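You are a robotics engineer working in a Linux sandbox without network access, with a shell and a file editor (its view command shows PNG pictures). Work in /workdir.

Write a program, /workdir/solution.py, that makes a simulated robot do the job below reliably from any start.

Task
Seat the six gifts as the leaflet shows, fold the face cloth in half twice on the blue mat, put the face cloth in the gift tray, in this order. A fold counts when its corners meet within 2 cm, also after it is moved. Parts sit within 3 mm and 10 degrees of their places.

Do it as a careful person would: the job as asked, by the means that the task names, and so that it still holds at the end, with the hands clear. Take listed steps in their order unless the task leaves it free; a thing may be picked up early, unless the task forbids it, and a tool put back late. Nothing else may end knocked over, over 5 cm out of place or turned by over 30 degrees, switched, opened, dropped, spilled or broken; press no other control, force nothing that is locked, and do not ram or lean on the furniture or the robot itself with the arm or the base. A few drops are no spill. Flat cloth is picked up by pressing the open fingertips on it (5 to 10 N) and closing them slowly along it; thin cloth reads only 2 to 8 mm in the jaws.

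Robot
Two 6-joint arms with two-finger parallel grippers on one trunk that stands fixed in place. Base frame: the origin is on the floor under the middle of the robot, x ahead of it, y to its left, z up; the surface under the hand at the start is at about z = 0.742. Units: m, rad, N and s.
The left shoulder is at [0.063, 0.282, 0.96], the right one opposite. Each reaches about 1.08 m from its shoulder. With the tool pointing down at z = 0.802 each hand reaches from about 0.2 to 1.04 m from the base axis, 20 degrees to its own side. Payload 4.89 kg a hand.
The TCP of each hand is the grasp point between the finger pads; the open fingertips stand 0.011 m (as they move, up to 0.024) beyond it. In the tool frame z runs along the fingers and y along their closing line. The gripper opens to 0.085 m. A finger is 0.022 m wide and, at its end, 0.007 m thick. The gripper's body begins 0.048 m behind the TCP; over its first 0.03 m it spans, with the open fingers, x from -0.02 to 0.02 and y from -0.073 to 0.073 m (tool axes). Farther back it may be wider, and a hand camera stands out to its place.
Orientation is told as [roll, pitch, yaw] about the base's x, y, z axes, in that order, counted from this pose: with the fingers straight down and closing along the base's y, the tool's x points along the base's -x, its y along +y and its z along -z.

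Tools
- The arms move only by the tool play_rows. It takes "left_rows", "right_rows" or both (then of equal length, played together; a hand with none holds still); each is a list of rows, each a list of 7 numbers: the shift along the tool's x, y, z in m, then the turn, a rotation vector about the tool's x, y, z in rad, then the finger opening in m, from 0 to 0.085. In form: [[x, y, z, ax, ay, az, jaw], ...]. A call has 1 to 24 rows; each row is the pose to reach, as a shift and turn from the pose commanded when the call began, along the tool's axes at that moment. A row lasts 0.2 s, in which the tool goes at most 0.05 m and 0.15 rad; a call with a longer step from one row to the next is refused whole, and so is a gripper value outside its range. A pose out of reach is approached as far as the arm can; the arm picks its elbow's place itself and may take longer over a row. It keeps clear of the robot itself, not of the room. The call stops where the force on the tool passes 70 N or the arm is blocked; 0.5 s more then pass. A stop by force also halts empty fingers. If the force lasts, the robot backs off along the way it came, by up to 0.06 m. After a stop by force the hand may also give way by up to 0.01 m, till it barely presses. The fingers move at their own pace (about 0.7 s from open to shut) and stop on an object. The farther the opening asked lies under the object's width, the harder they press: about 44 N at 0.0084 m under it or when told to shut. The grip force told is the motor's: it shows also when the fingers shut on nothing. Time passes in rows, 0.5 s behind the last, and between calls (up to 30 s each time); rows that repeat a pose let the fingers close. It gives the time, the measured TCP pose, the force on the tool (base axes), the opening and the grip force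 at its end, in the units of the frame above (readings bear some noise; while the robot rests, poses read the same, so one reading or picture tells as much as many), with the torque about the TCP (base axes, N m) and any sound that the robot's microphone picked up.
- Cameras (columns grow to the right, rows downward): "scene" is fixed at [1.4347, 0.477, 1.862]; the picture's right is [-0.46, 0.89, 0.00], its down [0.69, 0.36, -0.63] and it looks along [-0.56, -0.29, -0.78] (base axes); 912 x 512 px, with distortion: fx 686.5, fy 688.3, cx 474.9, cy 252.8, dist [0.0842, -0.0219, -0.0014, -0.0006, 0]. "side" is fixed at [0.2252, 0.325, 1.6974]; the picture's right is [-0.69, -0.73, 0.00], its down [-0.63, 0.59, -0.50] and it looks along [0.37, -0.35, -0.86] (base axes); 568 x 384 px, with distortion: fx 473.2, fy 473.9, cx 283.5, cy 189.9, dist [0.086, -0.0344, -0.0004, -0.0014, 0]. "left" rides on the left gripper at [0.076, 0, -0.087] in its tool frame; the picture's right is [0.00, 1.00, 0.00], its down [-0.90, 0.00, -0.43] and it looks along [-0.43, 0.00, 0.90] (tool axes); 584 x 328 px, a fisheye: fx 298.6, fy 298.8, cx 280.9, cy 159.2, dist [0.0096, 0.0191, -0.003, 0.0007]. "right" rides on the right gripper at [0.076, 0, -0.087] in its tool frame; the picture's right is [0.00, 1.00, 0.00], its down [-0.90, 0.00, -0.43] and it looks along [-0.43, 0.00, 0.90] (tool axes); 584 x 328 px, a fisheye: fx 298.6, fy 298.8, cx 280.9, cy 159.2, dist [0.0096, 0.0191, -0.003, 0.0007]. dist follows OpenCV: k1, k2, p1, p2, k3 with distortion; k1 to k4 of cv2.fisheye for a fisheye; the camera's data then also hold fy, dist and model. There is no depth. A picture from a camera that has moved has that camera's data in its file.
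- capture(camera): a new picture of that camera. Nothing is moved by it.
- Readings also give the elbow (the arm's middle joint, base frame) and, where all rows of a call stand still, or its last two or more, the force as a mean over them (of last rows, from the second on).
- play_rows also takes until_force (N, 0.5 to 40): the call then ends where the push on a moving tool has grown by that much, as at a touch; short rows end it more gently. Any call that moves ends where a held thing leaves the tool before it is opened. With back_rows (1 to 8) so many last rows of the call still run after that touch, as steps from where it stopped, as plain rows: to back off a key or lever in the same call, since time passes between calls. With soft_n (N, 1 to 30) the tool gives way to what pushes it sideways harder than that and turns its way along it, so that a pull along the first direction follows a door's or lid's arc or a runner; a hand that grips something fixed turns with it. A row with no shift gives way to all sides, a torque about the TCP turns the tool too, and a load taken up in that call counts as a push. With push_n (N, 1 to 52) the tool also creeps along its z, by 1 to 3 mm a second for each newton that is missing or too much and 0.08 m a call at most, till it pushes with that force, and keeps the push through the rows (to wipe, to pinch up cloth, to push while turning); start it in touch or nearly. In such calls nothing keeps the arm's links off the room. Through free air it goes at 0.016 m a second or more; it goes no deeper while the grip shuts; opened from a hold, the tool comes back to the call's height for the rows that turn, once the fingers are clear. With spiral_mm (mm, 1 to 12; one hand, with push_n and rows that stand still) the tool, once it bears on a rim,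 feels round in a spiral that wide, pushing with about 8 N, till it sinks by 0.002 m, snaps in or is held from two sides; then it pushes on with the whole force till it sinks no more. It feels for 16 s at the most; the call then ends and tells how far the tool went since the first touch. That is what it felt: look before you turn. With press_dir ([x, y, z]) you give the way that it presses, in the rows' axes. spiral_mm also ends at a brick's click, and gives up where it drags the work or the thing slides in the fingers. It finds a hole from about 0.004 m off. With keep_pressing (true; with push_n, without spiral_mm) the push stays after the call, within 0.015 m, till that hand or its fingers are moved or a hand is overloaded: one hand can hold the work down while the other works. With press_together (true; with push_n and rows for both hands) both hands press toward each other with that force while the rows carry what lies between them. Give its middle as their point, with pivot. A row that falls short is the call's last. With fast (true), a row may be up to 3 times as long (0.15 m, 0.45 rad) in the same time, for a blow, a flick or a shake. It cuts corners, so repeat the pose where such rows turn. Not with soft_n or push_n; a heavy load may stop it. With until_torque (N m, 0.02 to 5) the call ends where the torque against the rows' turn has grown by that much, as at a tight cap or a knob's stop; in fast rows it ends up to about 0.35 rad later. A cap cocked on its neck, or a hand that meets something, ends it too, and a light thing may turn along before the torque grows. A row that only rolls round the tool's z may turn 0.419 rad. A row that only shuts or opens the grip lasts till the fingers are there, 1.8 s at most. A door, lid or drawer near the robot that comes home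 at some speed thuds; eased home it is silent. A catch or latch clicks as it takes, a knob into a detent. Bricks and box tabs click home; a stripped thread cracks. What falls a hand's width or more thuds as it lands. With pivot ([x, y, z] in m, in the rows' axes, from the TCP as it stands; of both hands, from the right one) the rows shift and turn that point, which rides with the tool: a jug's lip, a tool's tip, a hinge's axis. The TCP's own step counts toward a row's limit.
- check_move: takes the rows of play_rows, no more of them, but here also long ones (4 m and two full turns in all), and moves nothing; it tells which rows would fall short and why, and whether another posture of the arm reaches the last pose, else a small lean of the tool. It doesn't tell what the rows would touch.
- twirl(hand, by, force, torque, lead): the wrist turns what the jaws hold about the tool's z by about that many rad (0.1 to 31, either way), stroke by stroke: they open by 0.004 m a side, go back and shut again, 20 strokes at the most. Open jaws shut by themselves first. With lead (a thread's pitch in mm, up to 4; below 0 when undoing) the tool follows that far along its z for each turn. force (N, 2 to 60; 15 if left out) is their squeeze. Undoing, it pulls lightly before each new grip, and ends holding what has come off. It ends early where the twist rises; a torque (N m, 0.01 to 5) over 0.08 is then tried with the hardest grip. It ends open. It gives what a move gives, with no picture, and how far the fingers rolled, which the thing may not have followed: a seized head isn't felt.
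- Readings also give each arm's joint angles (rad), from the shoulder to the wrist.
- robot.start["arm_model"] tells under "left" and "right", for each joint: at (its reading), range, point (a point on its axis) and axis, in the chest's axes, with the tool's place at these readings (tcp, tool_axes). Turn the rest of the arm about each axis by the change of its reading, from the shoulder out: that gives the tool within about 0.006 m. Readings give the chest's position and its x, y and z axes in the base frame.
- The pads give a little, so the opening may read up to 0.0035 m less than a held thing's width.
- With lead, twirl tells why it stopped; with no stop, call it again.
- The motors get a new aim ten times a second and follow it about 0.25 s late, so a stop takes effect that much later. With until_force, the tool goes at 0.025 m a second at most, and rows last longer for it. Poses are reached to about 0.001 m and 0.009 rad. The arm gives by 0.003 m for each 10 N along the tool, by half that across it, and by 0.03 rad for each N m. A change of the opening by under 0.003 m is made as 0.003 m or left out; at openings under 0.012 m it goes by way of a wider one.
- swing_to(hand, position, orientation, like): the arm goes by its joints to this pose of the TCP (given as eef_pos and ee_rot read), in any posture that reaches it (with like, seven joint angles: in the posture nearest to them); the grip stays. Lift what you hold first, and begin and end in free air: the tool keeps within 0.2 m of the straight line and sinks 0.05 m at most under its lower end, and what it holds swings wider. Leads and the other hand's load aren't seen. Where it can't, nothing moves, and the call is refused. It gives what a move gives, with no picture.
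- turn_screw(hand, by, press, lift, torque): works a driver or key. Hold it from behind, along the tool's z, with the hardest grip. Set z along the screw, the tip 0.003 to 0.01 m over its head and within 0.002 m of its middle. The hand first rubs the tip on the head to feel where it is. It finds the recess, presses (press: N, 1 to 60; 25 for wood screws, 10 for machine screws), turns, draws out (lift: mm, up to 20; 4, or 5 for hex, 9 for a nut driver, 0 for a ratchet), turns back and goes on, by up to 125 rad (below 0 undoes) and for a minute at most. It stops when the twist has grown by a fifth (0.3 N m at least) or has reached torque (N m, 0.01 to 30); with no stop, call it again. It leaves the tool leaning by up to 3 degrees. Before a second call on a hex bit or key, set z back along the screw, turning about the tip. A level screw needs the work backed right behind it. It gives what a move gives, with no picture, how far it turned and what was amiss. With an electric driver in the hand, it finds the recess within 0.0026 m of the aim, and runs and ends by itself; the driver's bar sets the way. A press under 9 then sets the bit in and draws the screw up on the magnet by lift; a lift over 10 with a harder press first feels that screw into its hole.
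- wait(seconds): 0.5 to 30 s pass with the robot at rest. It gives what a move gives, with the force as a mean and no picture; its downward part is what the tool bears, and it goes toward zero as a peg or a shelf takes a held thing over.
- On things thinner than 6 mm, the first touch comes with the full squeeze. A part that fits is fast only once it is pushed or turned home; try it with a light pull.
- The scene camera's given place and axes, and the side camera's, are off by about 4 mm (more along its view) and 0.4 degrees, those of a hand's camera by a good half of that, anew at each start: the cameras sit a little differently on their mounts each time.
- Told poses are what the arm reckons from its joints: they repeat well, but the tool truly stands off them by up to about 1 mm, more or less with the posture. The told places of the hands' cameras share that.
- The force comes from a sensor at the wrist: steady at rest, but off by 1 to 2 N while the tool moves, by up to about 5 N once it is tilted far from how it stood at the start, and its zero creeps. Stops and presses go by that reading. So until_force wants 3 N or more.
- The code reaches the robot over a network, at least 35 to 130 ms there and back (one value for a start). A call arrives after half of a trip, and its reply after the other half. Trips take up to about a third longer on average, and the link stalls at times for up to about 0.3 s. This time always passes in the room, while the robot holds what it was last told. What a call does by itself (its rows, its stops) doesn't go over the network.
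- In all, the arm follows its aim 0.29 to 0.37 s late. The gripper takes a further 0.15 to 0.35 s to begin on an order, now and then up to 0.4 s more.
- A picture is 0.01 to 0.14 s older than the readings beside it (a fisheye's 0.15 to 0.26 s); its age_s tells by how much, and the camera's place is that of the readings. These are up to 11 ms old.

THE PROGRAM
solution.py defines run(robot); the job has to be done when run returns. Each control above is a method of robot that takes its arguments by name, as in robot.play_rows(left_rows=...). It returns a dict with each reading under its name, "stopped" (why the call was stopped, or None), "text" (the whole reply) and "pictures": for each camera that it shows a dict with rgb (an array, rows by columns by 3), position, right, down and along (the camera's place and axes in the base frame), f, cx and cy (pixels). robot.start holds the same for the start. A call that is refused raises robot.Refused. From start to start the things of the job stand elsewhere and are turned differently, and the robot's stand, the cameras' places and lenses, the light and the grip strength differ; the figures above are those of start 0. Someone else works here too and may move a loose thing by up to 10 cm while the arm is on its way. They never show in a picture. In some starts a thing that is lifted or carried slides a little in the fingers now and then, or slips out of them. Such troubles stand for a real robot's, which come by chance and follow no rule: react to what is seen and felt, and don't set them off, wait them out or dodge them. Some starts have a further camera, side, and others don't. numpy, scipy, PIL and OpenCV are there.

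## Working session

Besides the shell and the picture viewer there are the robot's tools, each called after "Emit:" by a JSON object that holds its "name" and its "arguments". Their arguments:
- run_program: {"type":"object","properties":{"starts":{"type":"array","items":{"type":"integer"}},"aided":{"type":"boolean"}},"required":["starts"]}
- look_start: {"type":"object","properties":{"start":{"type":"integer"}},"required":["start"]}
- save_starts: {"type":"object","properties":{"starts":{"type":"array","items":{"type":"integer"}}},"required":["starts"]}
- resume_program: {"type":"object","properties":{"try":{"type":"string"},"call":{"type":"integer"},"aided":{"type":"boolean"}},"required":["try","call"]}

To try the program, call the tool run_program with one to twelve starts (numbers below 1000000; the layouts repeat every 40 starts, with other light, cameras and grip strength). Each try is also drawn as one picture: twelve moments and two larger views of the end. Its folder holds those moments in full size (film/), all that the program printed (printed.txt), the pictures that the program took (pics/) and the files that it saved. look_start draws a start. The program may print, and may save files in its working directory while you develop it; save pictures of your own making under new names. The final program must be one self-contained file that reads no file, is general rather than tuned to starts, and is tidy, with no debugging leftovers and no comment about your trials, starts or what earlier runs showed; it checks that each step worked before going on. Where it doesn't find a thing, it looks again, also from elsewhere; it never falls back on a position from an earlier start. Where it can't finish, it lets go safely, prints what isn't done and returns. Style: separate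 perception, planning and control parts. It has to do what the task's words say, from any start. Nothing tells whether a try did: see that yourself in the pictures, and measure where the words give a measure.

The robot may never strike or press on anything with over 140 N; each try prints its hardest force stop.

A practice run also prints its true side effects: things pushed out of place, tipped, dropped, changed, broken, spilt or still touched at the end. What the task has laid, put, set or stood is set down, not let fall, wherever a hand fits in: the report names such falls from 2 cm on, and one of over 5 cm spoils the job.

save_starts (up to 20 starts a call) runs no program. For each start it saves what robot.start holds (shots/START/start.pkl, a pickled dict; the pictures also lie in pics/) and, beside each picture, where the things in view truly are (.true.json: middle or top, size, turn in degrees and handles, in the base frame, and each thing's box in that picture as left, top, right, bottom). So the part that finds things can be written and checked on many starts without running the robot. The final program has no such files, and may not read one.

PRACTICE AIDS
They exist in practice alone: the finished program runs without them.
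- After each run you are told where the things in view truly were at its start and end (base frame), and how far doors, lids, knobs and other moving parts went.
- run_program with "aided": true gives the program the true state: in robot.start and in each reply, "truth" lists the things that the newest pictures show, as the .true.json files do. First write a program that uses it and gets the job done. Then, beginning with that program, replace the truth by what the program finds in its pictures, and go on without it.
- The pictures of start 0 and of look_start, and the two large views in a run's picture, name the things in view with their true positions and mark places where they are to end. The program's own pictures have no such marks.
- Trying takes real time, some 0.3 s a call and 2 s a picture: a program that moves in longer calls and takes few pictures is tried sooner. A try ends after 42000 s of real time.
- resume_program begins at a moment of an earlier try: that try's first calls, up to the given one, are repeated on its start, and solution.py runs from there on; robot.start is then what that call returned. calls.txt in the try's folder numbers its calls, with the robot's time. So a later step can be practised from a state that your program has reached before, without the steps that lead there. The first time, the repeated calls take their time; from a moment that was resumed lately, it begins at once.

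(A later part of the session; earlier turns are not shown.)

```bash
cd /workdir && cat src/40_plan.py
```

```text
# ======================================================================================
# Planning
# ======================================================================================

# A pose of a tool: the TCP's position, the tool's axes as columns, and the finger opening.
Pose = namedtuple("Pose", "position axes opening")

OPEN = 0.085
CAMERA_PLACE = np.array([0.076, 0.0, -0.087])
CAMERA_AXES = np.array([[0.0, 1.0, 0.0], [-0.9024, 0.0, -0.431], [-0.431, 0.0, 0.9024]])
SIDE = {"left": 1, "right": -1}
ARM_BASE = {hand: np.array([0.06, 0.42 * side, 0.96]) for hand, side in SIDE.items()}
UPPER_ARM, FOREARM, WRIST_OFFSET, WRIST_LINK, TOOL_LENGTH = 0.425, 0.392, 0.134, 0.1, 0.242
ROLL_LIMIT = 2.98
UPPER_BALLS = 6
ALL_YAWS = np.radians(np.arange(-180, 180, 30))
REST_PLACES = ((0.42, 0.42), (0.33, 0.58), (0.2, 0.7))

Posture = namedtuple("Posture", "slack roll centres radii")


def finger_reach(opening):
    """How far the fingertips stand beyond the TCP."""
    return np.sqrt(0.057 ** 2 - (opening / 2 - 0.0063) ** 2) - 0.033


def tool_axes(yaw, pitch=0.0, roll=0.0):
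    """Unturned, the fingers point down, close along y and have the camera on their -x side."""
    return Rotation.from_euler("xyz", [roll, pitch, yaw]).as_matrix() * [-1, 1, -1]


def leaned(axes, toward, angle):
    """The same tool with its wrist tipped toward a level direction."""
    return Rotation.from_rotvec([-toward[1] * angle, toward[0] * angle, 0]).as_matrix() @ axes


def tips_at(point, axes, opening):
    """The pose that has the middle between the fingertips at a point."""
    return Pose(np.asarray(point) - finger_reach(opening) * axes[:, 2], axes, opening)


def tips(pose):
    return pose.position + finger_reach(pose.opening) * pose.axes[:, 2]


def finger_points(pose):
    """Points on the ends and the backs of both fingers."""
    points = [(x, side * (pose.opening / 2 + y), z) for x in (-0.011, 0, 0.011) for side in (1, -1)
              for y, z in ((0, 0), (0.007, 0), (0.011, -0.02))]
    return tips(pose) + np.array(points) @ pose.axes.T


def shifted(pose, shift):
    return pose._replace(position=pose.position + shift)


def camera_on(target, distance, yaw, pitch, raised):
    """The pose that shows a target in the hand's picture, raised by an angle over its middle."""
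    axes, ray = tool_axes(yaw, pitch), np.cos(raised) * CAMERA_AXES[2] - np.sin(raised) * CAMERA_AXES[1]
    return Pose(target - axes @ (CAMERA_PLACE + distance * ray), axes, OPEN)


def rest_pose(hand, stage=0):
    """Where a hand waits; with each stage it is farther out of the other's way."""
    x, y = REST_PLACES[stage]
    return Pose(np.array([x, y * SIDE[hand], 1.2]), tool_axes(0.0), OPEN)


def cross(a, b):
    return np.array([a[1] * b[2] - a[2] * b[1], a[2] * b[0] - a[0] * b[2], a[0] * b[1] - a[1] * b[0]])


def wrist_frame(hand, position, along):
    """The wrist's centre, the normal of the arm's plane and the last link before the tool."""
    centre = position - TOOL_LENGTH * along
    out = centre - ARM_BASE[hand]
    swing = heading(out) + SIDE[hand] * np.arcsin(min(1.0, WRIST_OFFSET / norm(out[:2])))
    normal = np.array([-np.sin(swing), np.cos(swing), 0.0])
    return centre, normal, unit(cross(along, normal))


def wrist_span(hand, pose):
    centre, normal, link = wrist_frame(hand, pose.position, pose.axes[:, 2])
    return norm(centre - WRIST_LINK * link + SIDE[hand] * WRIST_OFFSET * normal - ARM_BASE[hand])


def posture(hand, pose):
    """The arm's spare reach, its wrist roll, and balls that cover it from fingers to shoulder."""
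    x, z = pose.axes[:, 0], pose.axes[:, 2]
    centre, normal, link = wrist_frame(hand, pose.position, z)
    bend = centre - WRIST_LINK * link
    wrist = bend + SIDE[hand] * WRIST_OFFSET * normal
    span, way = norm(wrist - ARM_BASE[hand]), unit(wrist - ARM_BASE[hand])
    ahead = np.clip((UPPER_ARM ** 2 - FOREARM ** 2 + span ** 2) / (2 * span), 0, UPPER_ARM)
    elbow = ARM_BASE[hand] + ahead * way + np.sqrt(UPPER_ARM ** 2 - ahead ** 2) * cross(way, normal)
    finger, knuckle = pose.opening / 2 + 0.005, 0.04 + pose.opening / 8
    gripper = np.array([[0, side * y, z] for y, z in ((finger, 0.005), (finger + 0.008, -0.028), (knuckle, -0.065))
                        for side in (1, -1)] + [[0.085, 0, -0.105], [0, 0, -0.11], [0, 0, -0.175]])
    centres = np.vstack([pose.position + gripper @ pose.axes.T, centre, bend, (bend + wrist) / 2,
                         np.linspace(wrist, elbow, 8),
                         np.linspace(elbow, ARM_BASE[hand], UPPER_BALLS) - SIDE[hand] * WRIST_OFFSET * normal])
    radii = np.array([0.013] * 4 + [0.026, 0.026, 0.035, 0.045, 0.045, 0.058, 0.058, 0.045, 0.058]
                     + [0.045] * 6 + [0.07, 0.075] + [0.06] * (UPPER_BALLS - 1))
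    roll = np.arctan2(cross(link, x) @ z, -link @ x)
    return Posture(min(UPPER_ARM + FOREARM - span, span - 0.17), roll, centres, radii)


def sweep(hand, start, goal, share):
    """A pose on the straight way between two, with the wrist rolling within its range."""
    rolls = [posture(hand, pose).roll for pose in (start, goal)]
    poses = []
    for t in share:
        position = start.position + t * (goal.position - start.position)
        z = unit((1 - t) * start.axes[:, 2] + t * goal.axes[:, 2])
        link, roll = wrist_frame(hand, position, z)[2], rolls[0] + t * (rolls[1] - rolls[0])
        x = np.sin(roll) * cross(z, link) - np.cos(roll) * link
        poses.append(Pose(position, np.stack([x, cross(z, x), z], 1), goal.opening))
    return poses


def turn_between(a, b):
    return np.arccos(np.clip((np.trace(a.axes.T @ b.axes) - 1) / 2, -1, 1))


def arm_gap(a, b):
    return (norm(a.centres[:, None] - b.centres) - a.radii[:, None] - b.radii).min()


class Bench:
    """What is known of the things on the table."""

    def __init__(self):
        self.mat = self.tray = None
        self.leaflet_sides = (1, -1)
        self.loose = {}
        self.seated = set()
        self.cloth = np.zeros((0, 2))

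    def pocket(self, gift):
        return Spot(np.array([*to_world(self.tray, gift.pocket), self.tray[2]]), POCKET_FLOOR)

    def insert_distance(self, points):
        insert = np.array([*to_world(self.tray, box(*INSERT).mean(0)), self.tray[2]])
        return box_distance(insert, np.ptp(box(*INSERT), axis=0), points)

    def things(self, points, but=None):
        """For each thing on the mat: how far the points are from it, and the height of its top."""
        outside = box_distance(self.tray, TRAY, points)
        found = [(outside, TRAY_FLOOR), (np.abs(outside + 0.002) - 0.002, TRAY_RIM),
                 (self.insert_distance(points), INSERT_TOP)]
        for gift, spot in {**self.loose, **{g: self.pocket(g) for g in self.seated}}.items():
            if gift is not but:
                found.append((box_distance(spot.pose, (gift.width, gift.length), points)
                              if gift.period else norm(points - spot.pose[:2]) - gift.width / 2,
                              spot.foot + gift.height))
        if len(self.cloth):
            found.append((norm(points[:, None] - self.cloth).min(1) + 0.005, TABLE + 0.06))
        return found

    def tops(self, points, reach, but=None):
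        """The height of the highest thing within reach of each point."""
        return np.max([np.where(gaps < reach, top, TABLE) for gaps, top in self.things(points[:, :2], but)], 0)

    def clearance(self, centres, radii, but):
        """How far balls stay from the table and the things on it."""
        gaps = [np.maximum(gaps, centres[:, 2] - top) for gaps, top in self.things(centres[:, :2], but)]
        return (np.min(gaps + [centres[:, 2] - TABLE], 0) - radii).min()

    def hand_fits(self, hand, pose, but):
        """Whether a hand reaches a pose from above with nothing but its fingers near the things."""
        _, _, centres, radii = posture(hand, pose)
        return (all(self.margin(hand, shifted(pose, out * way_out(pose))) > 0 for out in (0, HOVER))
                and self.clearance(centres[2:], radii[2:], but) > 0.002)

    def ground(self, chart, but):
        """For each cell of a chart: the least and the greatest height at which a gift may rest there."""
        least = np.where(self.insert_distance(chart.points) < -0.005, POCKET_FLOOR, TABLE)
        return np.array([least, [self.tops(row, 0.012, but) for row in chart.points]])

    def room(self, arm):
        """How far an arm stays from the leaflet's side of the mat and, fingers aside, the table."""
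        gaps = [(arm.centres[4:, 2] - arm.radii[4:]).min() - TABLE + 0.02]
        slope = unit([LEAFLET_DEPTH, LEAFLET_HEIGHT])
        for side in self.leaflet_sides:
            out = side * to_local(self.mat, arm.centres)[:, 1] - MAT[1] / 2
            from_top = np.stack([out - LEAFLET_DEPTH, arm.centres[:, 2] - TABLE - LEAFLET_HEIGHT], 1)
            distance = np.where(from_top[:, 0] > 0, from_top[:, 1], np.where(
                from_top @ slope > 0, norm(from_top), from_top @ leftward(slope)))
            gaps.append((distance - arm.radii)[:-UPPER_BALLS].min())
        return min(gaps)

    def tray_room(self, arm):
        """How far an arm stays from the tray with the gifts in it."""
        walls = np.abs(box_distance(self.tray, TRAY - 0.004, arm.centres)) - 0.002
        gifts = self.insert_distance(arm.centres)
        return min((norm(np.maximum(np.stack([gaps, arm.centres[:, 2] - top], 1), 0)) - arm.radii).min()
                   for gaps, top in ((walls, TRAY_RIM), (gifts, TABLE + 0.062)))

    def margin(self, hand, pose, other=None):
        """The least of spare reach, spare wrist roll and spare room; a pose is good above zero."""
        arm = posture(hand, pose)
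        spare = [arm.slack - 0.008, 0.1 * (ROLL_LIMIT - abs(arm.roll)), self.room(arm) - 0.015]
        return min(spare + ([arm_gap(arm, other) - 0.02] if other else []))

    def route(self, hand, start, goal, other):
        """Poses that lead through free air to the goal: straight, or else by a detour."""
        def least(way):
            return min(self.margin(hand, pose, other) for a, b in zip([start] + way, way)
                       for pose in sweep(hand, a, b, np.linspace(0.1, 1, 10)))

        def drawn_in(pose, z, pull, aside):
            shift = pull * unit((ARM_BASE[hand] - pose.position)[:2]) + (0, aside * SIDE[hand])
            position = at_height(pose.position[:2] + shift, max(z, pose.position[2]))
            return Pose(position, pose.axes, goal.opening)

        needed = min(0.0, self.margin(hand, start, other), self.margin(hand, goal, other)) - 0.002
        ways = [[goal]]
        for aside, z, pull in itertools.product((0.0, 0.2), (0.95, 1.08, 1.15), (0.0, 0.08, 0.16)):
            first, last = (drawn_in(pose, z, pull, aside) for pose in (start, goal))
            ways += [[first, goal], [last, goal], [first, last, goal]]
        return next((way for way in ways if least(way) > needed), None)


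def best_choice(choices, rate):
    rated = [(rate(choice), k) for k, choice in enumerate(choices)]
    return choices[max(rated)[1]] if rated and np.isfinite(max(rated)[0]) else None


def plan_look(bench, hands, target, distance, yaws, raised, now):
    """A hand and its pose to look at a point from as straight above as its reach allows."""
    def rate(choice):
        hand, pose, pitch = choice
        if bench.margin(hand, pose) < 0.005:
            return -np.inf
        travel = norm(pose.position - now[hand].position) + 0.05 * turn_between(pose, now[hand])
        return pitch - 0.5 * travel

    choices = [(hand, camera_on(target, distance, yaw, pitch, raised), pitch) for hand in hands
               for yaw in yaws for pitch in (0.15, 0.0, -0.15, -0.3, -0.5)]
    choice = best_choice(choices, rate)
    return choice and choice[:2]


def plan_peer(bench, targets, place, now):
    """A hand and its pose that has its camera at a place and shows the targets clear of the fingers."""
    def rate(choice):
        hand, pose = choice
        x, y, _ = CAMERA_AXES @ pose.axes.T @ unit(targets - place).T
        off_centre = max(np.abs(x).max() / 0.65, np.abs(y + 0.17).max() / 0.27)
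        if (off_centre > 1 or tips(pose)[2] < TABLE + 0.05 or bench.margin(hand, pose) < 0.003
                or bench.tray_room(posture(hand, pose)) < 0.008):
            return -np.inf
        return -norm(pose.position - now[hand].position) - 0.1 * turn_between(pose, now[hand]) - 0.3 * off_centre

    tools = [tool_axes(yaw, pitch) for yaw in np.arange(24) * np.pi / 12 for pitch in np.arange(-0.6, 0.7, 0.15)]
    return best_choice([(hand, Pose(place - axes @ CAMERA_PLACE, axes, OPEN)) for hand in HANDS for axes in tools], rate)


Transfer = namedtuple("Transfer", "hand yaw pitch turn spread")
HOVER = 0.085


def gift_grasp(gift, spot, yaw, pitch):
    """The tool's pose on a gift; yaw is counted from the gift's own."""
    depth = min(gift.height - 0.013, 0.018) - 0.008 * abs(np.sin(pitch))
    width = gift.width if abs(np.sin(yaw)) > 0.7 else gift.length
    return tips_at(at_height(spot.pose, spot.foot + gift.height - depth),
                   tool_axes(spot.pose[2] + yaw, pitch), width)


def finger_room(bench, gift, grasp):
    """How much room the fingers have beside a gift that they hold."""
    spots = [(x, side * (grasp.opening / 2 + 0.009), 0) for x in (-0.012, 0, 0.012) for side in (1, -1)]
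    points = (tips(grasp) + np.array(spots) @ grasp.axes.T)[:, :2]
    return min([0.02] + [gaps.min() for gaps, top in bench.things(points, but=gift) if top > tips(grasp)[2]])


def plan_transfer(bench, gift, spot, goal, now, favoured):
    """How to take a gift from its spot to the goal with one hand, or None if no hand can."""
    quarters = np.pi / 2 * np.arange(4)
    turns = np.arange(0, 2 * np.pi, gift.period or np.pi / 6)
    yaws = quarters if gift.period else turns
    choices = []
    for pitches in ((0.0,), (-0.2, 0.2), (-0.4, 0.4), (-0.6,)):
        for hand, pitch in itertools.product(HANDS, pitches):
            def rate(place, yaw):
                grasp = gift_grasp(gift, place, yaw, pitch)
                margin = min(bench.margin(hand, shifted(grasp, UP * z)) for z in (0, HOVER))
                return grasp, margin, finger_room(bench, gift, grasp)

            ends = [(yaw, *rate(goal, yaw)) for yaw in quarters]
            for yaw in yaws:
                grasp, margin, room = rate(spot, yaw)
                for end_yaw, end, end_margin, end_room in ends:
                    turn = end_yaw - yaw
                    if min(margin, end_margin) < 0 or np.abs(wrap(turns - turn)).min() > 0.01:
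                        continue
                    if end_room < 0.002 or room < -0.002 or grasp.opening > OPEN - 0.008:
                        continue
                    score = (20 * min(margin, end_margin, 0.02) + 100 * min(room, 0.012)
                             + 60 * min(end_room, 0.008) - 30 * grasp.opening + (hand in favoured)
                             - 0.1 * (turn_between(now[hand], grasp) + turn_between(grasp, end)))
                    spread = np.clip(2 * room - 0.004, 0.008, 0.02)
                    choices.append((score, Transfer(hand, yaw, pitch, turn, spread)))
        if choices:
            return max(choices)[1]
    return None


def free_places(bench, gift):
    """Points on the mat with room for the gift; first the roomiest of those well within both arms' reach."""
    points = Chart(bench.mat, MAT - 0.1, 0.03).points.reshape(-1, 2)
    room = np.min([gaps for gaps, _ in bench.things(points, but=gift)], 0) - gift.length / 2
    stretch = np.max([norm(points - ARM_BASE[hand][:2]) for hand in HANDS], 0)
    order = np.argsort(stretch - 3 * np.minimum(np.minimum(room, -box_distance(bench.mat, MAT, points)), 0.09))
    return points[order[room[order] > 0.022]]


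def plan_staging(bench, gift, spot, now, favoured):
    """A free spot on the mat to which a gift can be taken, and from there to its pocket."""
    for point in free_places(bench, gift)[:40:4]:
        for turn in (0.0, 0.8, -0.8, 1.6, -1.6):
            stage = Spot(np.array([*point, spot.pose[2] + turn]), TABLE)
            if (plan_transfer(bench, gift, spot, stage, now, favoured)
                    and plan_transfer(bench, gift, stage, bench.pocket(gift), now, favoured)):
                return stage
    return None


def carry_way(bench, gift, hand, start, end, hang):
    """A way to above the end pose that keeps the hand and the gift's foot, hang below the TCP, just clear."""
    count = max(norm(end.position - start.position) / 0.03, turn_between(start, end) / 0.3)
    way, z = [], start.position[2]
    for pose in sweep(hand, start, end, np.linspace(0, 1, 2 + int(count))):
        _, _, centres, radii = posture(hand, pose)
        lacking = bench.tops(centres, radii + 0.02, gift) + radii - centres[:, 2]
        z = max(z, bench.tops(tips(pose)[None], gift.length / 2 + 0.045, gift)[0] + hang + 0.014,
                pose.position[2] + lacking[4:].max() + 0.005)
        way.append(Pose(at_height(pose.position, z), pose.axes, start.opening))
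    return way


# A grip on a gift as it lies: the tool's pose, and the opening with which it comes. Set down from it
# at the pitch, the gift is so high and has its top up (1), to the side (0) or down (-1).
Regrip = namedtuple("Regrip", "hand grasp opening pitch height upright")
REGRIP_PITCHES = np.radians(np.arange(-30, 61, 15))


def regrips(gift, lie):
    """The grips on a gift as it lies, each with a score and the room that it needs."""
    spins = spin(np.radians(np.arange(0, 1 if gift.period else 90, 15)))
    for twist, quarter, pitch in itertools.product(spins, QUARTER_TURNS, REGRIP_PITCHES):
        tool, size = tool_axes(0.0, pitch), gift_size(gift) @ np.abs(quarter)
        axes = lie.axes @ twist @ quarter @ tool
        if axes[2, 2] > -0.45 or abs(axes[2, 1]) > 0.6:
            continue
        across_round = not gift.period and abs(axes[:, 0] @ lie.axes[:, 2]) > 0.8
        deepest = min(0.005, 0.034 - np.abs(tool[:, 2]) @ size / 2)
        for short, (spread, room) in itertools.product((0.0, 0.003) if across_round else (0.0, 0.003, 0.009),
                                                       ((0.02, 0.002), (0.012, 0.0015), (0.007, 0.0))):
            grasp = tips_at(lie.centre + axes @ (0.003, 0.0, deepest - short), axes, size[1])
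            score = 3 * quarter[2, 2] + 80 * (spread - short) - 0.3 * axes[2, 2] - abs(axes[2, 1]) - 10 * size[1]
            yield score, room, Regrip(None, grasp, min(OPEN, size[1] + spread), pitch, size[2], quarter[2, 2])


def way_out(pose):
    """The steepest way along which the fingers leave what stands between them."""
    return unit(UP - pose.axes[2, 1] * pose.axes[:, 1])


def possible_regrips(bench, gift, lie, chance=float):
    """The grips that a hand can take; first, varied by chance, those that set the gift most nearly upright."""
    hands = sorted(HANDS, key=lambda hand: norm(ARM_BASE[hand] - lie.centre))
    given = set()
    for _, room, grip in sorted(regrips(gift, lie), key=lambda rated: chance() - rated[0]):
        opened = grip.grasp._replace(opening=grip.opening)
        if min(bench.clearance(finger_points(pose), 0.0, gift) for pose in (grip.grasp, opened)) < room:
            continue
        for hand in hands:
            if (hand, opened.axes.tobytes()) not in given and bench.hand_fits(hand, opened, gift):
                given.add((hand, opened.axes.tobytes()))
                yield grip._replace(hand=hand)


def standing_spot(lie):
    return Spot(np.array([*lie.centre[:2], heading(lie.axes[:, 0])]), TABLE)


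def stands_at(gift, lie, spot):
    twist = wrap(heading(lie.axes[:, 0]) - spot.pose[2], gift.period) if gift.period else 0.0
    return (lie.axes[2, 2] > 0.999 and abs(twist) < 0.15
            and norm(lie.centre - at_height(spot.pose, spot.foot + gift.height / 2)) < 0.005)


def ready_to_seat(bench, gift, lie, now):
    """Whether a gift stands upright on the table, where a hand can take it to its pocket."""
    spot = standing_spot(lie)
    return (stands_at(gift, lie, spot) and box_distance(bench.tray, TRAY, lie.centre) > 0
            and plan_transfer(bench, gift, spot, bench.pocket(gift), now, ()) is not None)


# A gift is taken with a grip, carried along a way and lowered to an end pose; then it has the lie after.
Turning = namedtuple("Turning", "grip way end after")


def turnings(bench, gift, lie, grip):
    """The ways in which a gift can go from a grip to a free place."""
    tools = sorted((tool_axes(yaw, grip.pitch) for yaw in ALL_YAWS), key=lambda axes: -np.sum(axes * grip.grasp.axes))
    for place, axes in itertools.product(free_places(bench, gift)[:60:2], tools):
        turn = axes @ grip.grasp.axes.T
        after = Lie(at_height(place, TABLE + grip.height / 2), turn @ lie.axes)
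        end = Pose(after.centre + turn @ (grip.grasp.position - lie.centre), axes, grip.opening)
        if bench.hand_fits(grip.hand, end, gift):
            way = carry_way(bench, gift, grip.hand, grip.grasp, end, norm(gift_size(gift)) / 2 + 0.02)
            if min(bench.margin(grip.hand, pose) for pose in way) > 0:
                yield Turning(grip, way, end, after)


def plan_turning(bench, gift, lie, now, chance):
    """The next move toward having a gift ready to be seated, or None."""
    for grip in itertools.islice(possible_regrips(bench, gift, lie, chance), 12):
        for plan in itertools.islice(turnings(bench, gift, lie, grip), 0, 30, 3):
            if grip.upright > 0 and ready_to_seat(bench, gift, plan.after, now):
                return plan
            if grip.upright < 1 and next(possible_regrips(bench, gift, plan.after), grip).upright > grip.upright:
                return plan
    return None


def plan_coaxing(bench, gift, lie, chance):
    """A hand, the pose of its shut fingers on a gift that no grip reaches, and a shift into the open."""
    half = np.abs(lie.axes[2]) @ gift_size(gift) / 2

    def room(shift):
        points = lie.centre[:2] + np.outer((0.3, 0.6, 1.0), shift)
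        return chance() / 100 + np.min([np.full(3, 0.08), -box_distance(bench.mat, MAT, points)] + [
            gaps for gaps, top in bench.things(points, gift) if top > lie.centre[2] - half + 0.006], 0).mean()

    for pitch, yaw, hand in itertools.product((0.0, 0.3, -0.3, 0.6), ALL_YAWS, HANDS):
        pose = tips_at(lie.centre + UP * half, tool_axes(yaw, pitch), 0.0)
        if bench.clearance(finger_points(pose), 0.0, gift) > 0 and bench.hand_fits(hand, pose, gift):
            return hand, pose, at_height(max(0.03 * direction(ALL_YAWS), key=room))
    return None
```

```bash
cd /workdir && cat src/45_plan_cloth.py
```

```text
# A knot of a stroke on the cloth: the fingertips' place, the heading along which they close, their
# opening, the wrist's tilt toward that heading, and whether the tool may lean to gain reach.
Knot = namedtuple("Knot", "point heading opening tilt loose", defaults=(0.0, 0.0, True))
# A stroke takes hold of the cloth with a kind of grip, may lift it clear, leads it somewhere and
# leaves it there.
Stroke = namedtuple("Stroke", "grip take lift lead leave", defaults=([], [], []))
# How a hand does a stroke: on which side its camera is, and its pitch about the closing line.
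STYLES = [(side, pitch) for pitch in (0.0, 0.15, -0.15, 0.3, -0.3, 0.45, -0.45, 0.6, -0.6) for side in (1, -1)]

PINCH = 0.05
# A grip at a corner stands this far from the hem beside it.
GRIP_INSET = 0.018
CLOTH_HOVER = TABLE + 0.085
# The first fold puts the upper layer this far toward the end that stays down in the second, to
# make up for the shorter way of the inner layers round the second crease.
LAYER_LEAD = 0.012
# How far short of its goal the fingers stop with a scooped hem, which unrolls when they open.
FIRST_SHORT, SECOND_SHORT = 0.035, 0.039
# By the number of layers: how far inside its hem a scoop holds the cloth down, how far from the
# corner it does so, and at which height the shut fingertips move the top layer alone.
SCOOP_DEPTH = {1: 0.037, 2: 0.043}
SCOOP_INSET = {1: 0.019, 2: 0.058}
NUDGE_HEIGHT = {2: 0.0075, 4: 0.017, 5: 0.021}
# The folded cloth is carried by a grip this far inside its open corner.
SQUEEZE_DEPTH = 0.027


def knot_pose(hand, knot, style):
    side, pitch = style
    axes = leaned(tool_axes(knot.heading + side * np.pi / 2, pitch), direction(knot.heading), knot.tilt)
    home = unit((ARM_BASE[hand] - knot.point)[:2])
    for lean in np.arange(0, 0.81 if knot.loose else 0.01, 0.04):
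        tool = leaned(axes, home, lean)
        rise = 0.011 * abs(tool[2, 0]) + knot.opening / 2 * (abs(tool[2, 1]) - abs(axes[2, 1]))
        pose = tips_at(knot.point + UP * rise, tool, knot.opening)
        if wrist_span(hand, pose) < UPPER_ARM + FOREARM - 0.012:
            break
    return pose


def narrowed(stroke, share):
    """A stroke that makes only a share of its move from the end of its lift to the start of its lead."""
    shift = (1 - share) * (stroke.lift[-1].point - stroke.lead[0].point)
    lead, leave = ([knot._replace(point=knot.point + shift) for knot in part] for part in stroke[-2:])
    return stroke._replace(lead=lead, leave=leave)


class Handling(namedtuple("Handling", "slant strokes styles")):
    """A stroke and a style for one hand or both; slant tells how far from upright the tools are."""

    def poses(self, *parts):
        return {hand: [knot_pose(hand, knot, self.styles[hand]) for part in parts for knot in getattr(stroke, part)]
                for hand, stroke in self.strokes.items()}


def stroke_options(bench, hand, stroke):
    """Each style in which a hand can do a stroke, the most upright first, with the arm's postures."""
    _, take, lift, lead, leave = stroke
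    closing = [take[1]._replace(opening=take[1].opening / 3), take[-1]]
    knots = take[1::-1] + closing + lift + lead[::-1 - len(lead) // 12 * 3][::-1] + leave[-1:]
    knots += narrowed(stroke, 0.0).lead[:0:-2] if lift else []
    other = HANDS[hand == "left"]
    resting = posture(other, rest_pose(other, -1))
    for style in STYLES:
        arms = []
        for knot in knots:
            pose = knot_pose(hand, knot, style)
            arm = posture(hand, pose)
            if bench.margin(hand, pose, resting) < 0 or bench.tray_room(arm) < 0.001:
                break
            if arms and abs(arm.roll - arms[-1].roll) > np.pi:
                break
            arms.append(arm)
        else:
            yield style, arms


def plan_handling(bench, strokes):
    """The most upright way for the hands to do their strokes together, or None."""
    first, *other = [stroke_options(bench, hand, stroke) for hand, stroke in strokes.items()]
    first = list(itertools.islice(first, None if other else 1))
    choices = [(sum(abs(style[1]) for style, _ in choice), choice)
               for choice in (itertools.product(first, *other) if first else ())]
    for total, choice in sorted(choices, key=lambda c: c[0]):
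        styles, arms = zip(*choice)
        if not other or min(map(arm_gap, *arms)) > 0.02:
            return Handling(total, strokes, dict(zip(strokes, styles)))
    return None


def slant(plan):
    return np.inf if plan is None else plan.slant


def cheapest(rated):
    """Of pairs of a cost and a plan or None, the plan for which cost and slant are least."""
    return min(rated, key=lambda pair: pair[0] + slant(pair[1]), default=(0, None))[1]


def best_hand(bench, stroke):
    """The stroke done by the hand that stays most nearly upright in it, or None."""
    hands = sorted(HANDS, key=lambda hand: norm(ARM_BASE[hand] - stroke.take[0].point))
    return min((plan_handling(bench, {hand: stroke}) for hand in hands), key=slant)


def pinch_grip(point, inward):
    """Above a point, open on the cloth there, and shut; this takes the top layer alone."""
    return Stroke("pinch", [
        Knot(at_height(point, CLOTH_HOVER), inward, PINCH, 0.0, False),
        Knot(at_height(point, TABLE + 0.007), inward, PINCH, 0.0, False),
        Knot(at_height(point + 0.4 * PINCH * direction(inward), TABLE + 0.004), inward, 0.0, 0.0, False)])


def scoop_grip(edge, inward, layers):
    """The inner finger rests on the layers while the outer one, on the mat, pushes them up to it."""
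    knots, way, thickness = [], direction(inward), 0.0038 * layers
    depth = SCOOP_DEPTH[layers]
    for opening in np.linspace(depth + 0.012, thickness + 0.005, 14):
        tilt = np.arcsin(thickness / (opening + 0.007))
        point = edge + (depth - opening / 2 * np.cos(tilt)) * way
        z = TABLE + thickness - 0.0013 - opening / 2 * np.sin(tilt)
        knots.append(Knot(at_height(point, z), inward, opening, -tilt, False))
    return Stroke("scoop", [knots[0]._replace(point=at_height(knots[0].point, CLOTH_HOVER)), *knots,
                            knots[-1]._replace(opening=0.0)])


def flap(grip):
    """How much of the hem lies folded back when the cloth is laid down from this grip."""
    return 0.058 if grip.grip == "pinch" else FIRST_SHORT


def brush_knots(last, way, opening=0.035, length=0.08, rise=0.0):
    """The fingers open and brush the hem that they held, which lies folded back, out flat."""
    return [last._replace(point=last.point + shift, opening=opening)
            for shift in (at_height(0.012 * way), at_height(length * way, rise))]


def arc_knots(start, end, height=0.065):
    """From a knot over an arc to a point, where the tool is upright."""
    return [Knot(start.point + (end - start.point) * (t / 2 + (1 - np.cos(np.pi * t)) / 4)
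                 + UP * height * np.sin(np.pi * t), start.heading, 0.0, start.tilt * (1 - t))
            for t in np.linspace(0, 1, 17)[1:]]


def first_fold_strokes(square, hands, toward):
    """Corners 0 and 3 of the square go onto 1 and 2; toward is 1 to lead to 3's side, else -1."""
    strokes, across = {}, unit(square[2] - square[1])
    for hand, held, met, side in zip(hands, square[[0, 3]], square[[1, 2]], (1, -1)):
        way, inset = unit(met - held), SCOOP_INSET[1] * side * across
        grip = scoop_grip(held + inset, heading(way), 1)
        end = met + inset - FIRST_SHORT * way + toward * LAYER_LEAD * across
        lead = arc_knots(grip.take[-1], at_height(end, TABLE + 0.018))
        strokes[hand] = grip._replace(lead=lead, leave=brush_knots(lead[-1], way, 0.03, 0.042, 0.012))
    return strokes


def strip_of(square, toward):
    """The corners after the first fold: the free ones, first that which moves next, then the crease's."""
    creased = (square[:2].mean(0), square[2:].mean(0))[::-toward]
    return np.array([*square[1:3][::toward], *creased])


def stack_of(strip):
    """The corners after the second fold: that at which all four meet, then along the ends of the strip."""
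    return np.array([strip[1], strip[2], strip[2:].mean(0), strip[:2].mean(0)])


def second_fold_stroke(strip):
    way = unit(strip[1] - strip[0])
    inset = SCOOP_INSET[2] * leftward(way) * np.sign(leftward(way) @ (strip[3] - strip[0]))
    skew = way * ((strip[3] - strip[0]) @ way) * SCOOP_INSET[2] / norm(strip[3] - strip[0])
    grip = scoop_grip(strip[0] + inset + skew, heading(way), 2)
    lead = arc_knots(grip.take[-1], at_height(strip[1] + inset - skew - SECOND_SHORT * way, TABLE + 0.03))
    return grip._replace(lead=lead, leave=brush_knots(lead[-1], way, 0.04, 0.07, 0.004))


def plan_nudge(bench, point, shift, layers):
    """How the shut fingertips slide the top layer of the folded cloth along, or None."""
    z = TABLE + NUDGE_HEIGHT[layers]
    path = [at_height(*spot) for spot in ((point, CLOTH_HOVER), (point, z), (point + shift, z),
                                          (point + shift, z + 0.015), (point + shift, z + 0.03))]
    strokes = ([Knot(spot, heading(shift) + turn, loose=False) for spot in path] for turn in (0.0, np.pi / 2))
    return min((best_hand(bench, Stroke("touch", knots[:2], [], knots[2:3], knots[3:])) for knots in strokes),
               key=slant)


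def raising_stroke(stack):
    """Squeeze the folded cloth across the corner at which its four corners meet, and raise it on end."""
    way, across = direction(bisector(stack, 0)), bisector(stack, 0) + np.pi / 2
    point = at_height(stack[0] + SQUEEZE_DEPTH * way, TABLE - 0.0015)
    closing = [Knot(point, across, opening, loose=False) for opening in np.linspace(OPEN, 0.02, 16)]
    take = [closing[0]._replace(point=at_height(point, CLOTH_HOVER)), *closing,
            Knot(point + UP * 0.001, across, loose=False)]
    return Stroke("scoop", take, lead=[Knot(point + at_height(run * way, rise), across)
                                       for run, rise in ((0.012, 0.05), (0.05, 0.12), (0.09, 0.2))])


def stow_stroke(stack, place):
    """Lift the folded cloth and draw it down onto a place in the tray."""
    stroke, way = raising_stroke(stack), direction(bisector(place, 0))
    held, last = stroke.lead[-1], raising_stroke(place).take[-1]
    down = [Knot(at_height(last.point[:2] + run * way, TRAY_FLOOR + rise), last.heading)
            for run, rise in ((0.1, 0.196), (0.1, 0.146), (0.05, 0.086), (0.015, 0.036), (0.0, 0.006))]
    over = [Knot(held.point + t * (down[0].point - held.point), held.heading + t * wrap(last.heading - held.heading))
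            for t in (1 / 3, 2 / 3)]
    opened = down[-1]._replace(opening=0.066)
    return stroke._replace(lead=stroke.lead + over + down,
                           leave=[opened, opened._replace(point=opened.point + UP * 0.08)])


Stowing = namedtuple("Stowing", "slant handling place")


def plan_stowing(bench, stack):
    """How one hand takes the folded cloth to the tray and where its corners will be, or None."""
    rated, middle = [], to_world(bench.tray, box(*COMPARTMENT).mean(0))
    for turn in wrap(bench.tray[2] + np.pi / 2 * np.arange(4) - heading(stack[1] - stack[0])):
        place = turned(stack - stack.mean(0), turn)
        place += middle - 0.011 * unit(place[0])
        plan = best_hand(bench, stow_stroke(stack, place))
        rated.append((0.03 * abs(turn), plan and Stowing(plan.slant, plan, place)))
    return cheapest(rated)


Folding = namedtuple("Folding", "slant handling strip")


def plan_folding(bench, square, bound=np.inf):
    """How to do both folds and lift the result, with side 3-0 of the square going first; or None."""
    if box_distance(bench.mat, MAT, strip_of(square, 1)).max() > -0.01:
        return None
    plans = []
    for toward in (1, -1):
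        strip = strip_of(square, toward)
        later = 2 * slant(best_hand(bench, raising_stroke(stack_of(strip))))
        if later < bound:
            later += 2 * slant(best_hand(bench, second_fold_stroke(strip)))
        if later < bound:
            first = min((plan_handling(bench, first_fold_strokes(square, hands, toward))
                         for hands in (HANDS, HANDS[::-1])), key=slant)
            plans += [Folding(first.slant + later, first, strip)] if first else []
    return min(plans, key=slant, default=None)


def folding_places(bench):
    """Squares on the free part of the mat, those best within both arms' reach first."""
    rated = []
    for centre in Chart(bench.mat, MAT - CLOTH, 0.02).points.reshape(-1, 2):
        for angle in bench.mat[2] + np.radians(np.arange(0, 360, 15)):
            square = to_world(np.array([*centre, angle]), centred_box((CLOTH, CLOTH)))
            if box_distance(bench.mat, MAT, square).max() > -0.035:
                continue
            if box_distance(bench.tray, TRAY, np.linspace(square, np.roll(square, 1, 0), 6)).min() < 0.04:
                continue
            far = np.array([norm(square - ARM_BASE[hand][:2]) for hand in HANDS]) - (0, 0.06, 0.06, 0)
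            stretch = min(max(far[0, :2].max(), far[1, 2:].max()), max(far[1, :2].max(), far[0, 2:].max()))
            rated.append((max(stretch, 0.8) + 0.1 * stretch - 0.05 * np.cos(angle)
                          + 0.2 * abs(to_local(bench.mat, centre)[1]), square))
    return [square for _, square in sorted(rated, key=lambda r: r[0])]


def plan_workplaces(bench):
    """Squares on which the cloth can be spread out for folding, the best first, and that one's slant."""
    found = []
    for count, square in enumerate(folding_places(bench)):
        if found and count > max(300 * found[0][0], 400 - 80 * len(found)):
            break
        bound = min([np.inf] + [least for least, other in found if same_place(square, other)]) - 0.01
        plan = plan_folding(bench, square, bound) if bound > 0 else None
        if slant(plan) < bound:
            found = [pair for pair in found if not same_place(square, pair[1])] + [(plan.slant, square)]
            found.sort(key=lambda pair: pair[0])
    if not found:
        raise Unfinished("there is no room within reach to fold the face cloth")
    return [square for least, square in found[:6] if least < found[0][0] + 1], found[0][0]


def same_place(square, other):
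    return norm(square[:, None] - other).min(1).max() < 0.06


def free_room(bench, point):
    """How far a point lies inside the part of the mat that the tray leaves free."""
    return min(-box_distance(bench.mat, MAT, point), box_distance(bench.tray, TRAY, point) - 0.01)


def lay_strokes(bench, grips, end, way):
    """Lift the cloth clear by one grip or two, and draw it down onto the mat, going that way to the end.

    Of two grips the first comes to the left of the way, and they are a hem's length apart.
    """
    hang, span = (0.2, CLOTH - 0.02) if len(grips) == 2 else (0.29, 0.0)
    middle = np.mean([grip.take[-1].point for grip in grips], 0)
    rise = np.interp(box_distance(bench.tray, TRAY, middle), (0.05, 0.2), (hang + 0.05, 0.5 * hang))
    raised, strokes = middle + UP * rise, []
    down = [at_height(end - run * way, TABLE + height) for run, height in (
        (hang + 0.04, hang + 0.05), (0.7 * hang + 0.035, 0.7 * hang), (0.05, 0.03), (0.0, 0.011))]
    for grip, out in zip(grips, (leftward(way), -leftward(way))):
        held = grip.take[-1]
        arm = (held.point - middle)[:2]
        twist = wrap(heading(out) - heading(arm) if span else heading(way) - held.heading)
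        turn = twist + wrap(heading(way) - held.heading - twist, np.pi)
        slack = np.clip(norm(arm) - 0.005, 0.0, 0.1) * unit(arm)
        lift = [Knot(raised + t * (down[0] - raised) + at_height(turned(slack, t * twist))
                     + UP * t * (1 - t) * (down[0] - raised), held.heading + t * turn) for t in np.linspace(0, 1, 4)]
        lead = [Knot(point + at_height(span / 2 * out), held.heading + turn) for point in down]
        strokes.append(grip._replace(lift=lift, lead=lead, leave=brush_knots(lead[-1], way, length=flap(grip) + 0.022)))
    return strokes


def plan_drag(bench, grips, centre):
    """How one hand lays the cloth out by the first of the grips that it can do, or None."""
    lines = []
    for way, back in itertools.product(direction(bench.mat[2] + np.arange(12) * np.pi / 6), (0.08, 0.14)):
        tail = centre - back * way
        stretch = max(norm(tail + 0.05 * way - ARM_BASE[hand][:2]) for hand in HANDS)
        if free_room(bench, tail) > 0.06 and free_room(bench, tail + 0.34 * way) > 0.03 and box_distance(bench.tray, TRAY, tail + 0.37 * way) > 0.05:
            lines.append((min(free_room(bench, tail), 0.12) - max(stretch, 0.8), tail + 0.29 * way, way))
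    for grip in grips:
        if not best_hand(bench, grip):
            continue
        inward = direction(grip.take[0].heading)
        for _, end, way in sorted(lines, key=lambda line: -line[0] - 0.02 * line[2] @ inward):
            plan = best_hand(bench, *lay_strokes(bench, [grip], end, way))
            if plan:
                return plan
    return None


def plan_spread(bench, grips, squares):
    """How both hands lay the cloth by the ends of a hem on the first square that allows it, or None."""
    short = np.mean([flap(grip) for grip in grips])
    pairings = [hands for hands in (HANDS, HANDS[::-1]) if plan_handling(bench, dict(zip(hands, grips)))]
    for square in squares:
        rated = []
        for hands, k, order in itertools.product(pairings, range(4), (1, -1)):
            hem, way = square[[k, k - 1]], unit(square[k] - square[k - 3])
            strokes = lay_strokes(bench, grips[::order], hem.mean(0) - short * way, way)
            twist = max(abs(stroke.lift[-1].heading - stroke.lift[0].heading) for stroke in strokes)
            turns_over = any(direction(stroke.lead[0].heading) @ way > 0 for stroke in strokes)
            if twist < 2.9 and turns_over and box_distance(bench.tray, TRAY, hem + 0.04 * way).min() > 0.025:
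                rated.append((0.1 * twist - 2 * min(0.04, free_room(bench, hem.mean(0) - 0.29 * way)),
                              plan_handling(bench, dict(zip(hands[::order], strokes)))))
        if cheapest(rated):
            return cheapest(rated)
    return None


def plan_relaying(bench, quad, squares):
    """How both hands scoop up a hem of the cloth that lies open and lay it smooth on a square."""
    rated = []
    for a, b in zip(quad, np.roll(quad, -1, 0)):
        inset = GRIP_INSET * unit(b - a)
        grips = [scoop_grip(point, heading(b - a) + np.pi / 2, 1) for point in (a + inset, b - inset)]
        rated.append((30 * max(0.0, CLOTH - norm(b - a)), plan_spread(bench, grips, squares)))
    return cheapest(rated)


def hem_grip(corner, side):
    """A grip that folds up the hem on one side of a corner."""
    hem = corner.inward + side * corner.half
    edge, inward = corner.point + GRIP_INSET * direction(hem), hem - side * np.pi / 2
    if corner.upper:
        return pinch_grip(edge + (0.006 + PINCH / 2) * direction(inward), inward)
    return scoop_grip(edge, inward, 1)._replace(grip="grope")


def hem_between(a, b, outline):
    """How likely two corners are the ends of one hem, and the grips for that hem."""
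    runs, guesses = np.linspace(0.04, CLOTH - 0.035, 30)[:, None], []
    for sides in itertools.product((1, -1), repeat=2):
        one, other = (c.point + runs * direction(c.inward + side * c.half) for c, side in zip((a, b), sides))
        guesses.append((norm(one - other[::-1]).min(), sides))
    fit = np.interp(norm(a.point - b.point) / CLOTH, (0.4, 0.8, 0.94, 1.04, 1.09), (0.3, 0.8, 1, 1, 0), left=0)
    outside = np.mean(norm(np.linspace(a.point, b.point, 20)[:, None] - outline[::3]).min(1) < 0.012)
    return (a.likeness * b.likeness * fit * (0.6 + 0.4 * outside),
            [hem_grip(corner, side) for corner, side in zip((a, b), min(guesses)[1])])


def pinch_near(outline, target, inward):
    """The pinch nearest to a target in which both open fingers stand on the cloth, or None."""
    ring = np.float32(outline[::3])
    spots = turned([(x, y) for x in (-PINCH / 2, PINCH / 2) for y in (-0.006, 0.006)], inward)
    points = Chart((*target, inward), (0.11, 0.11), 0.003).points.reshape(-1, 2)
    for point in points[np.argsort(norm(points - target))]:
        if all(cv2.pointPolygonTest(ring, tuple(point + spot), True) > 0.004 for spot in spots):
            return pinch_grip(point, inward)
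    return None


def single_grips(cloth, chance):
    """Grips for one hand: at the cloth's own corners, at what sticks out, or where it is nearest."""
    outline, middle = cloth.outline, cloth.outline.mean(0)
    for corner in sorted(cloth.corners, key=lambda c: chance() - c.likeness):
        yield from (hem_grip(corner, side) for side in (1, -1) if corner.likeness > 0.55)
    nearest = outline[norm(outline).argmin()]
    ends = sorted(cloth.tips, key=lambda tip: chance() + norm(tip.point) - 4 * norm(tip.point - middle))
    for (point, inward, *_), turn in itertools.product(
            ends + [(nearest, heading(middle - nearest)), (middle, 0.0)], (0.0, 0.8, -0.8, 1.6)):
        yield from filter(None, [pinch_near(outline, point, inward + turn)])


def plan_unfolding(bench, cloth, squares, last, chance):
    """The next move toward a flat cloth: not by the same two corners as the last, and varied by chance."""
    laid = [np.mean([knot.point[:2] for knot in stroke.leave], 0) for stroke in last.strokes.values()] if last else []
    hems = []
    for pair in itertools.combinations(cloth.corners, 2):
        score, grips = hem_between(*pair, cloth.outline)
        again = len(laid) == 2 and all(norm(laid - corner.point).min() < 0.06 for corner in pair)
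        hems.append((score * (0.3 if again and area(cloth.outline) < 0.75 * CLOTH ** 2 else 1 + chance()), grips))
    hems.sort(key=lambda hem: -hem[0])
    plans = ((-3 * score, plan_spread(bench, grips, squares)) for score, grips in hems[:8] if score > 0.15)
    return (cheapest(itertools.islice((pair for pair in plans if pair[1]), 3))
            or plan_drag(bench, single_grips(cloth, chance), squares[0].mean(0)))
```

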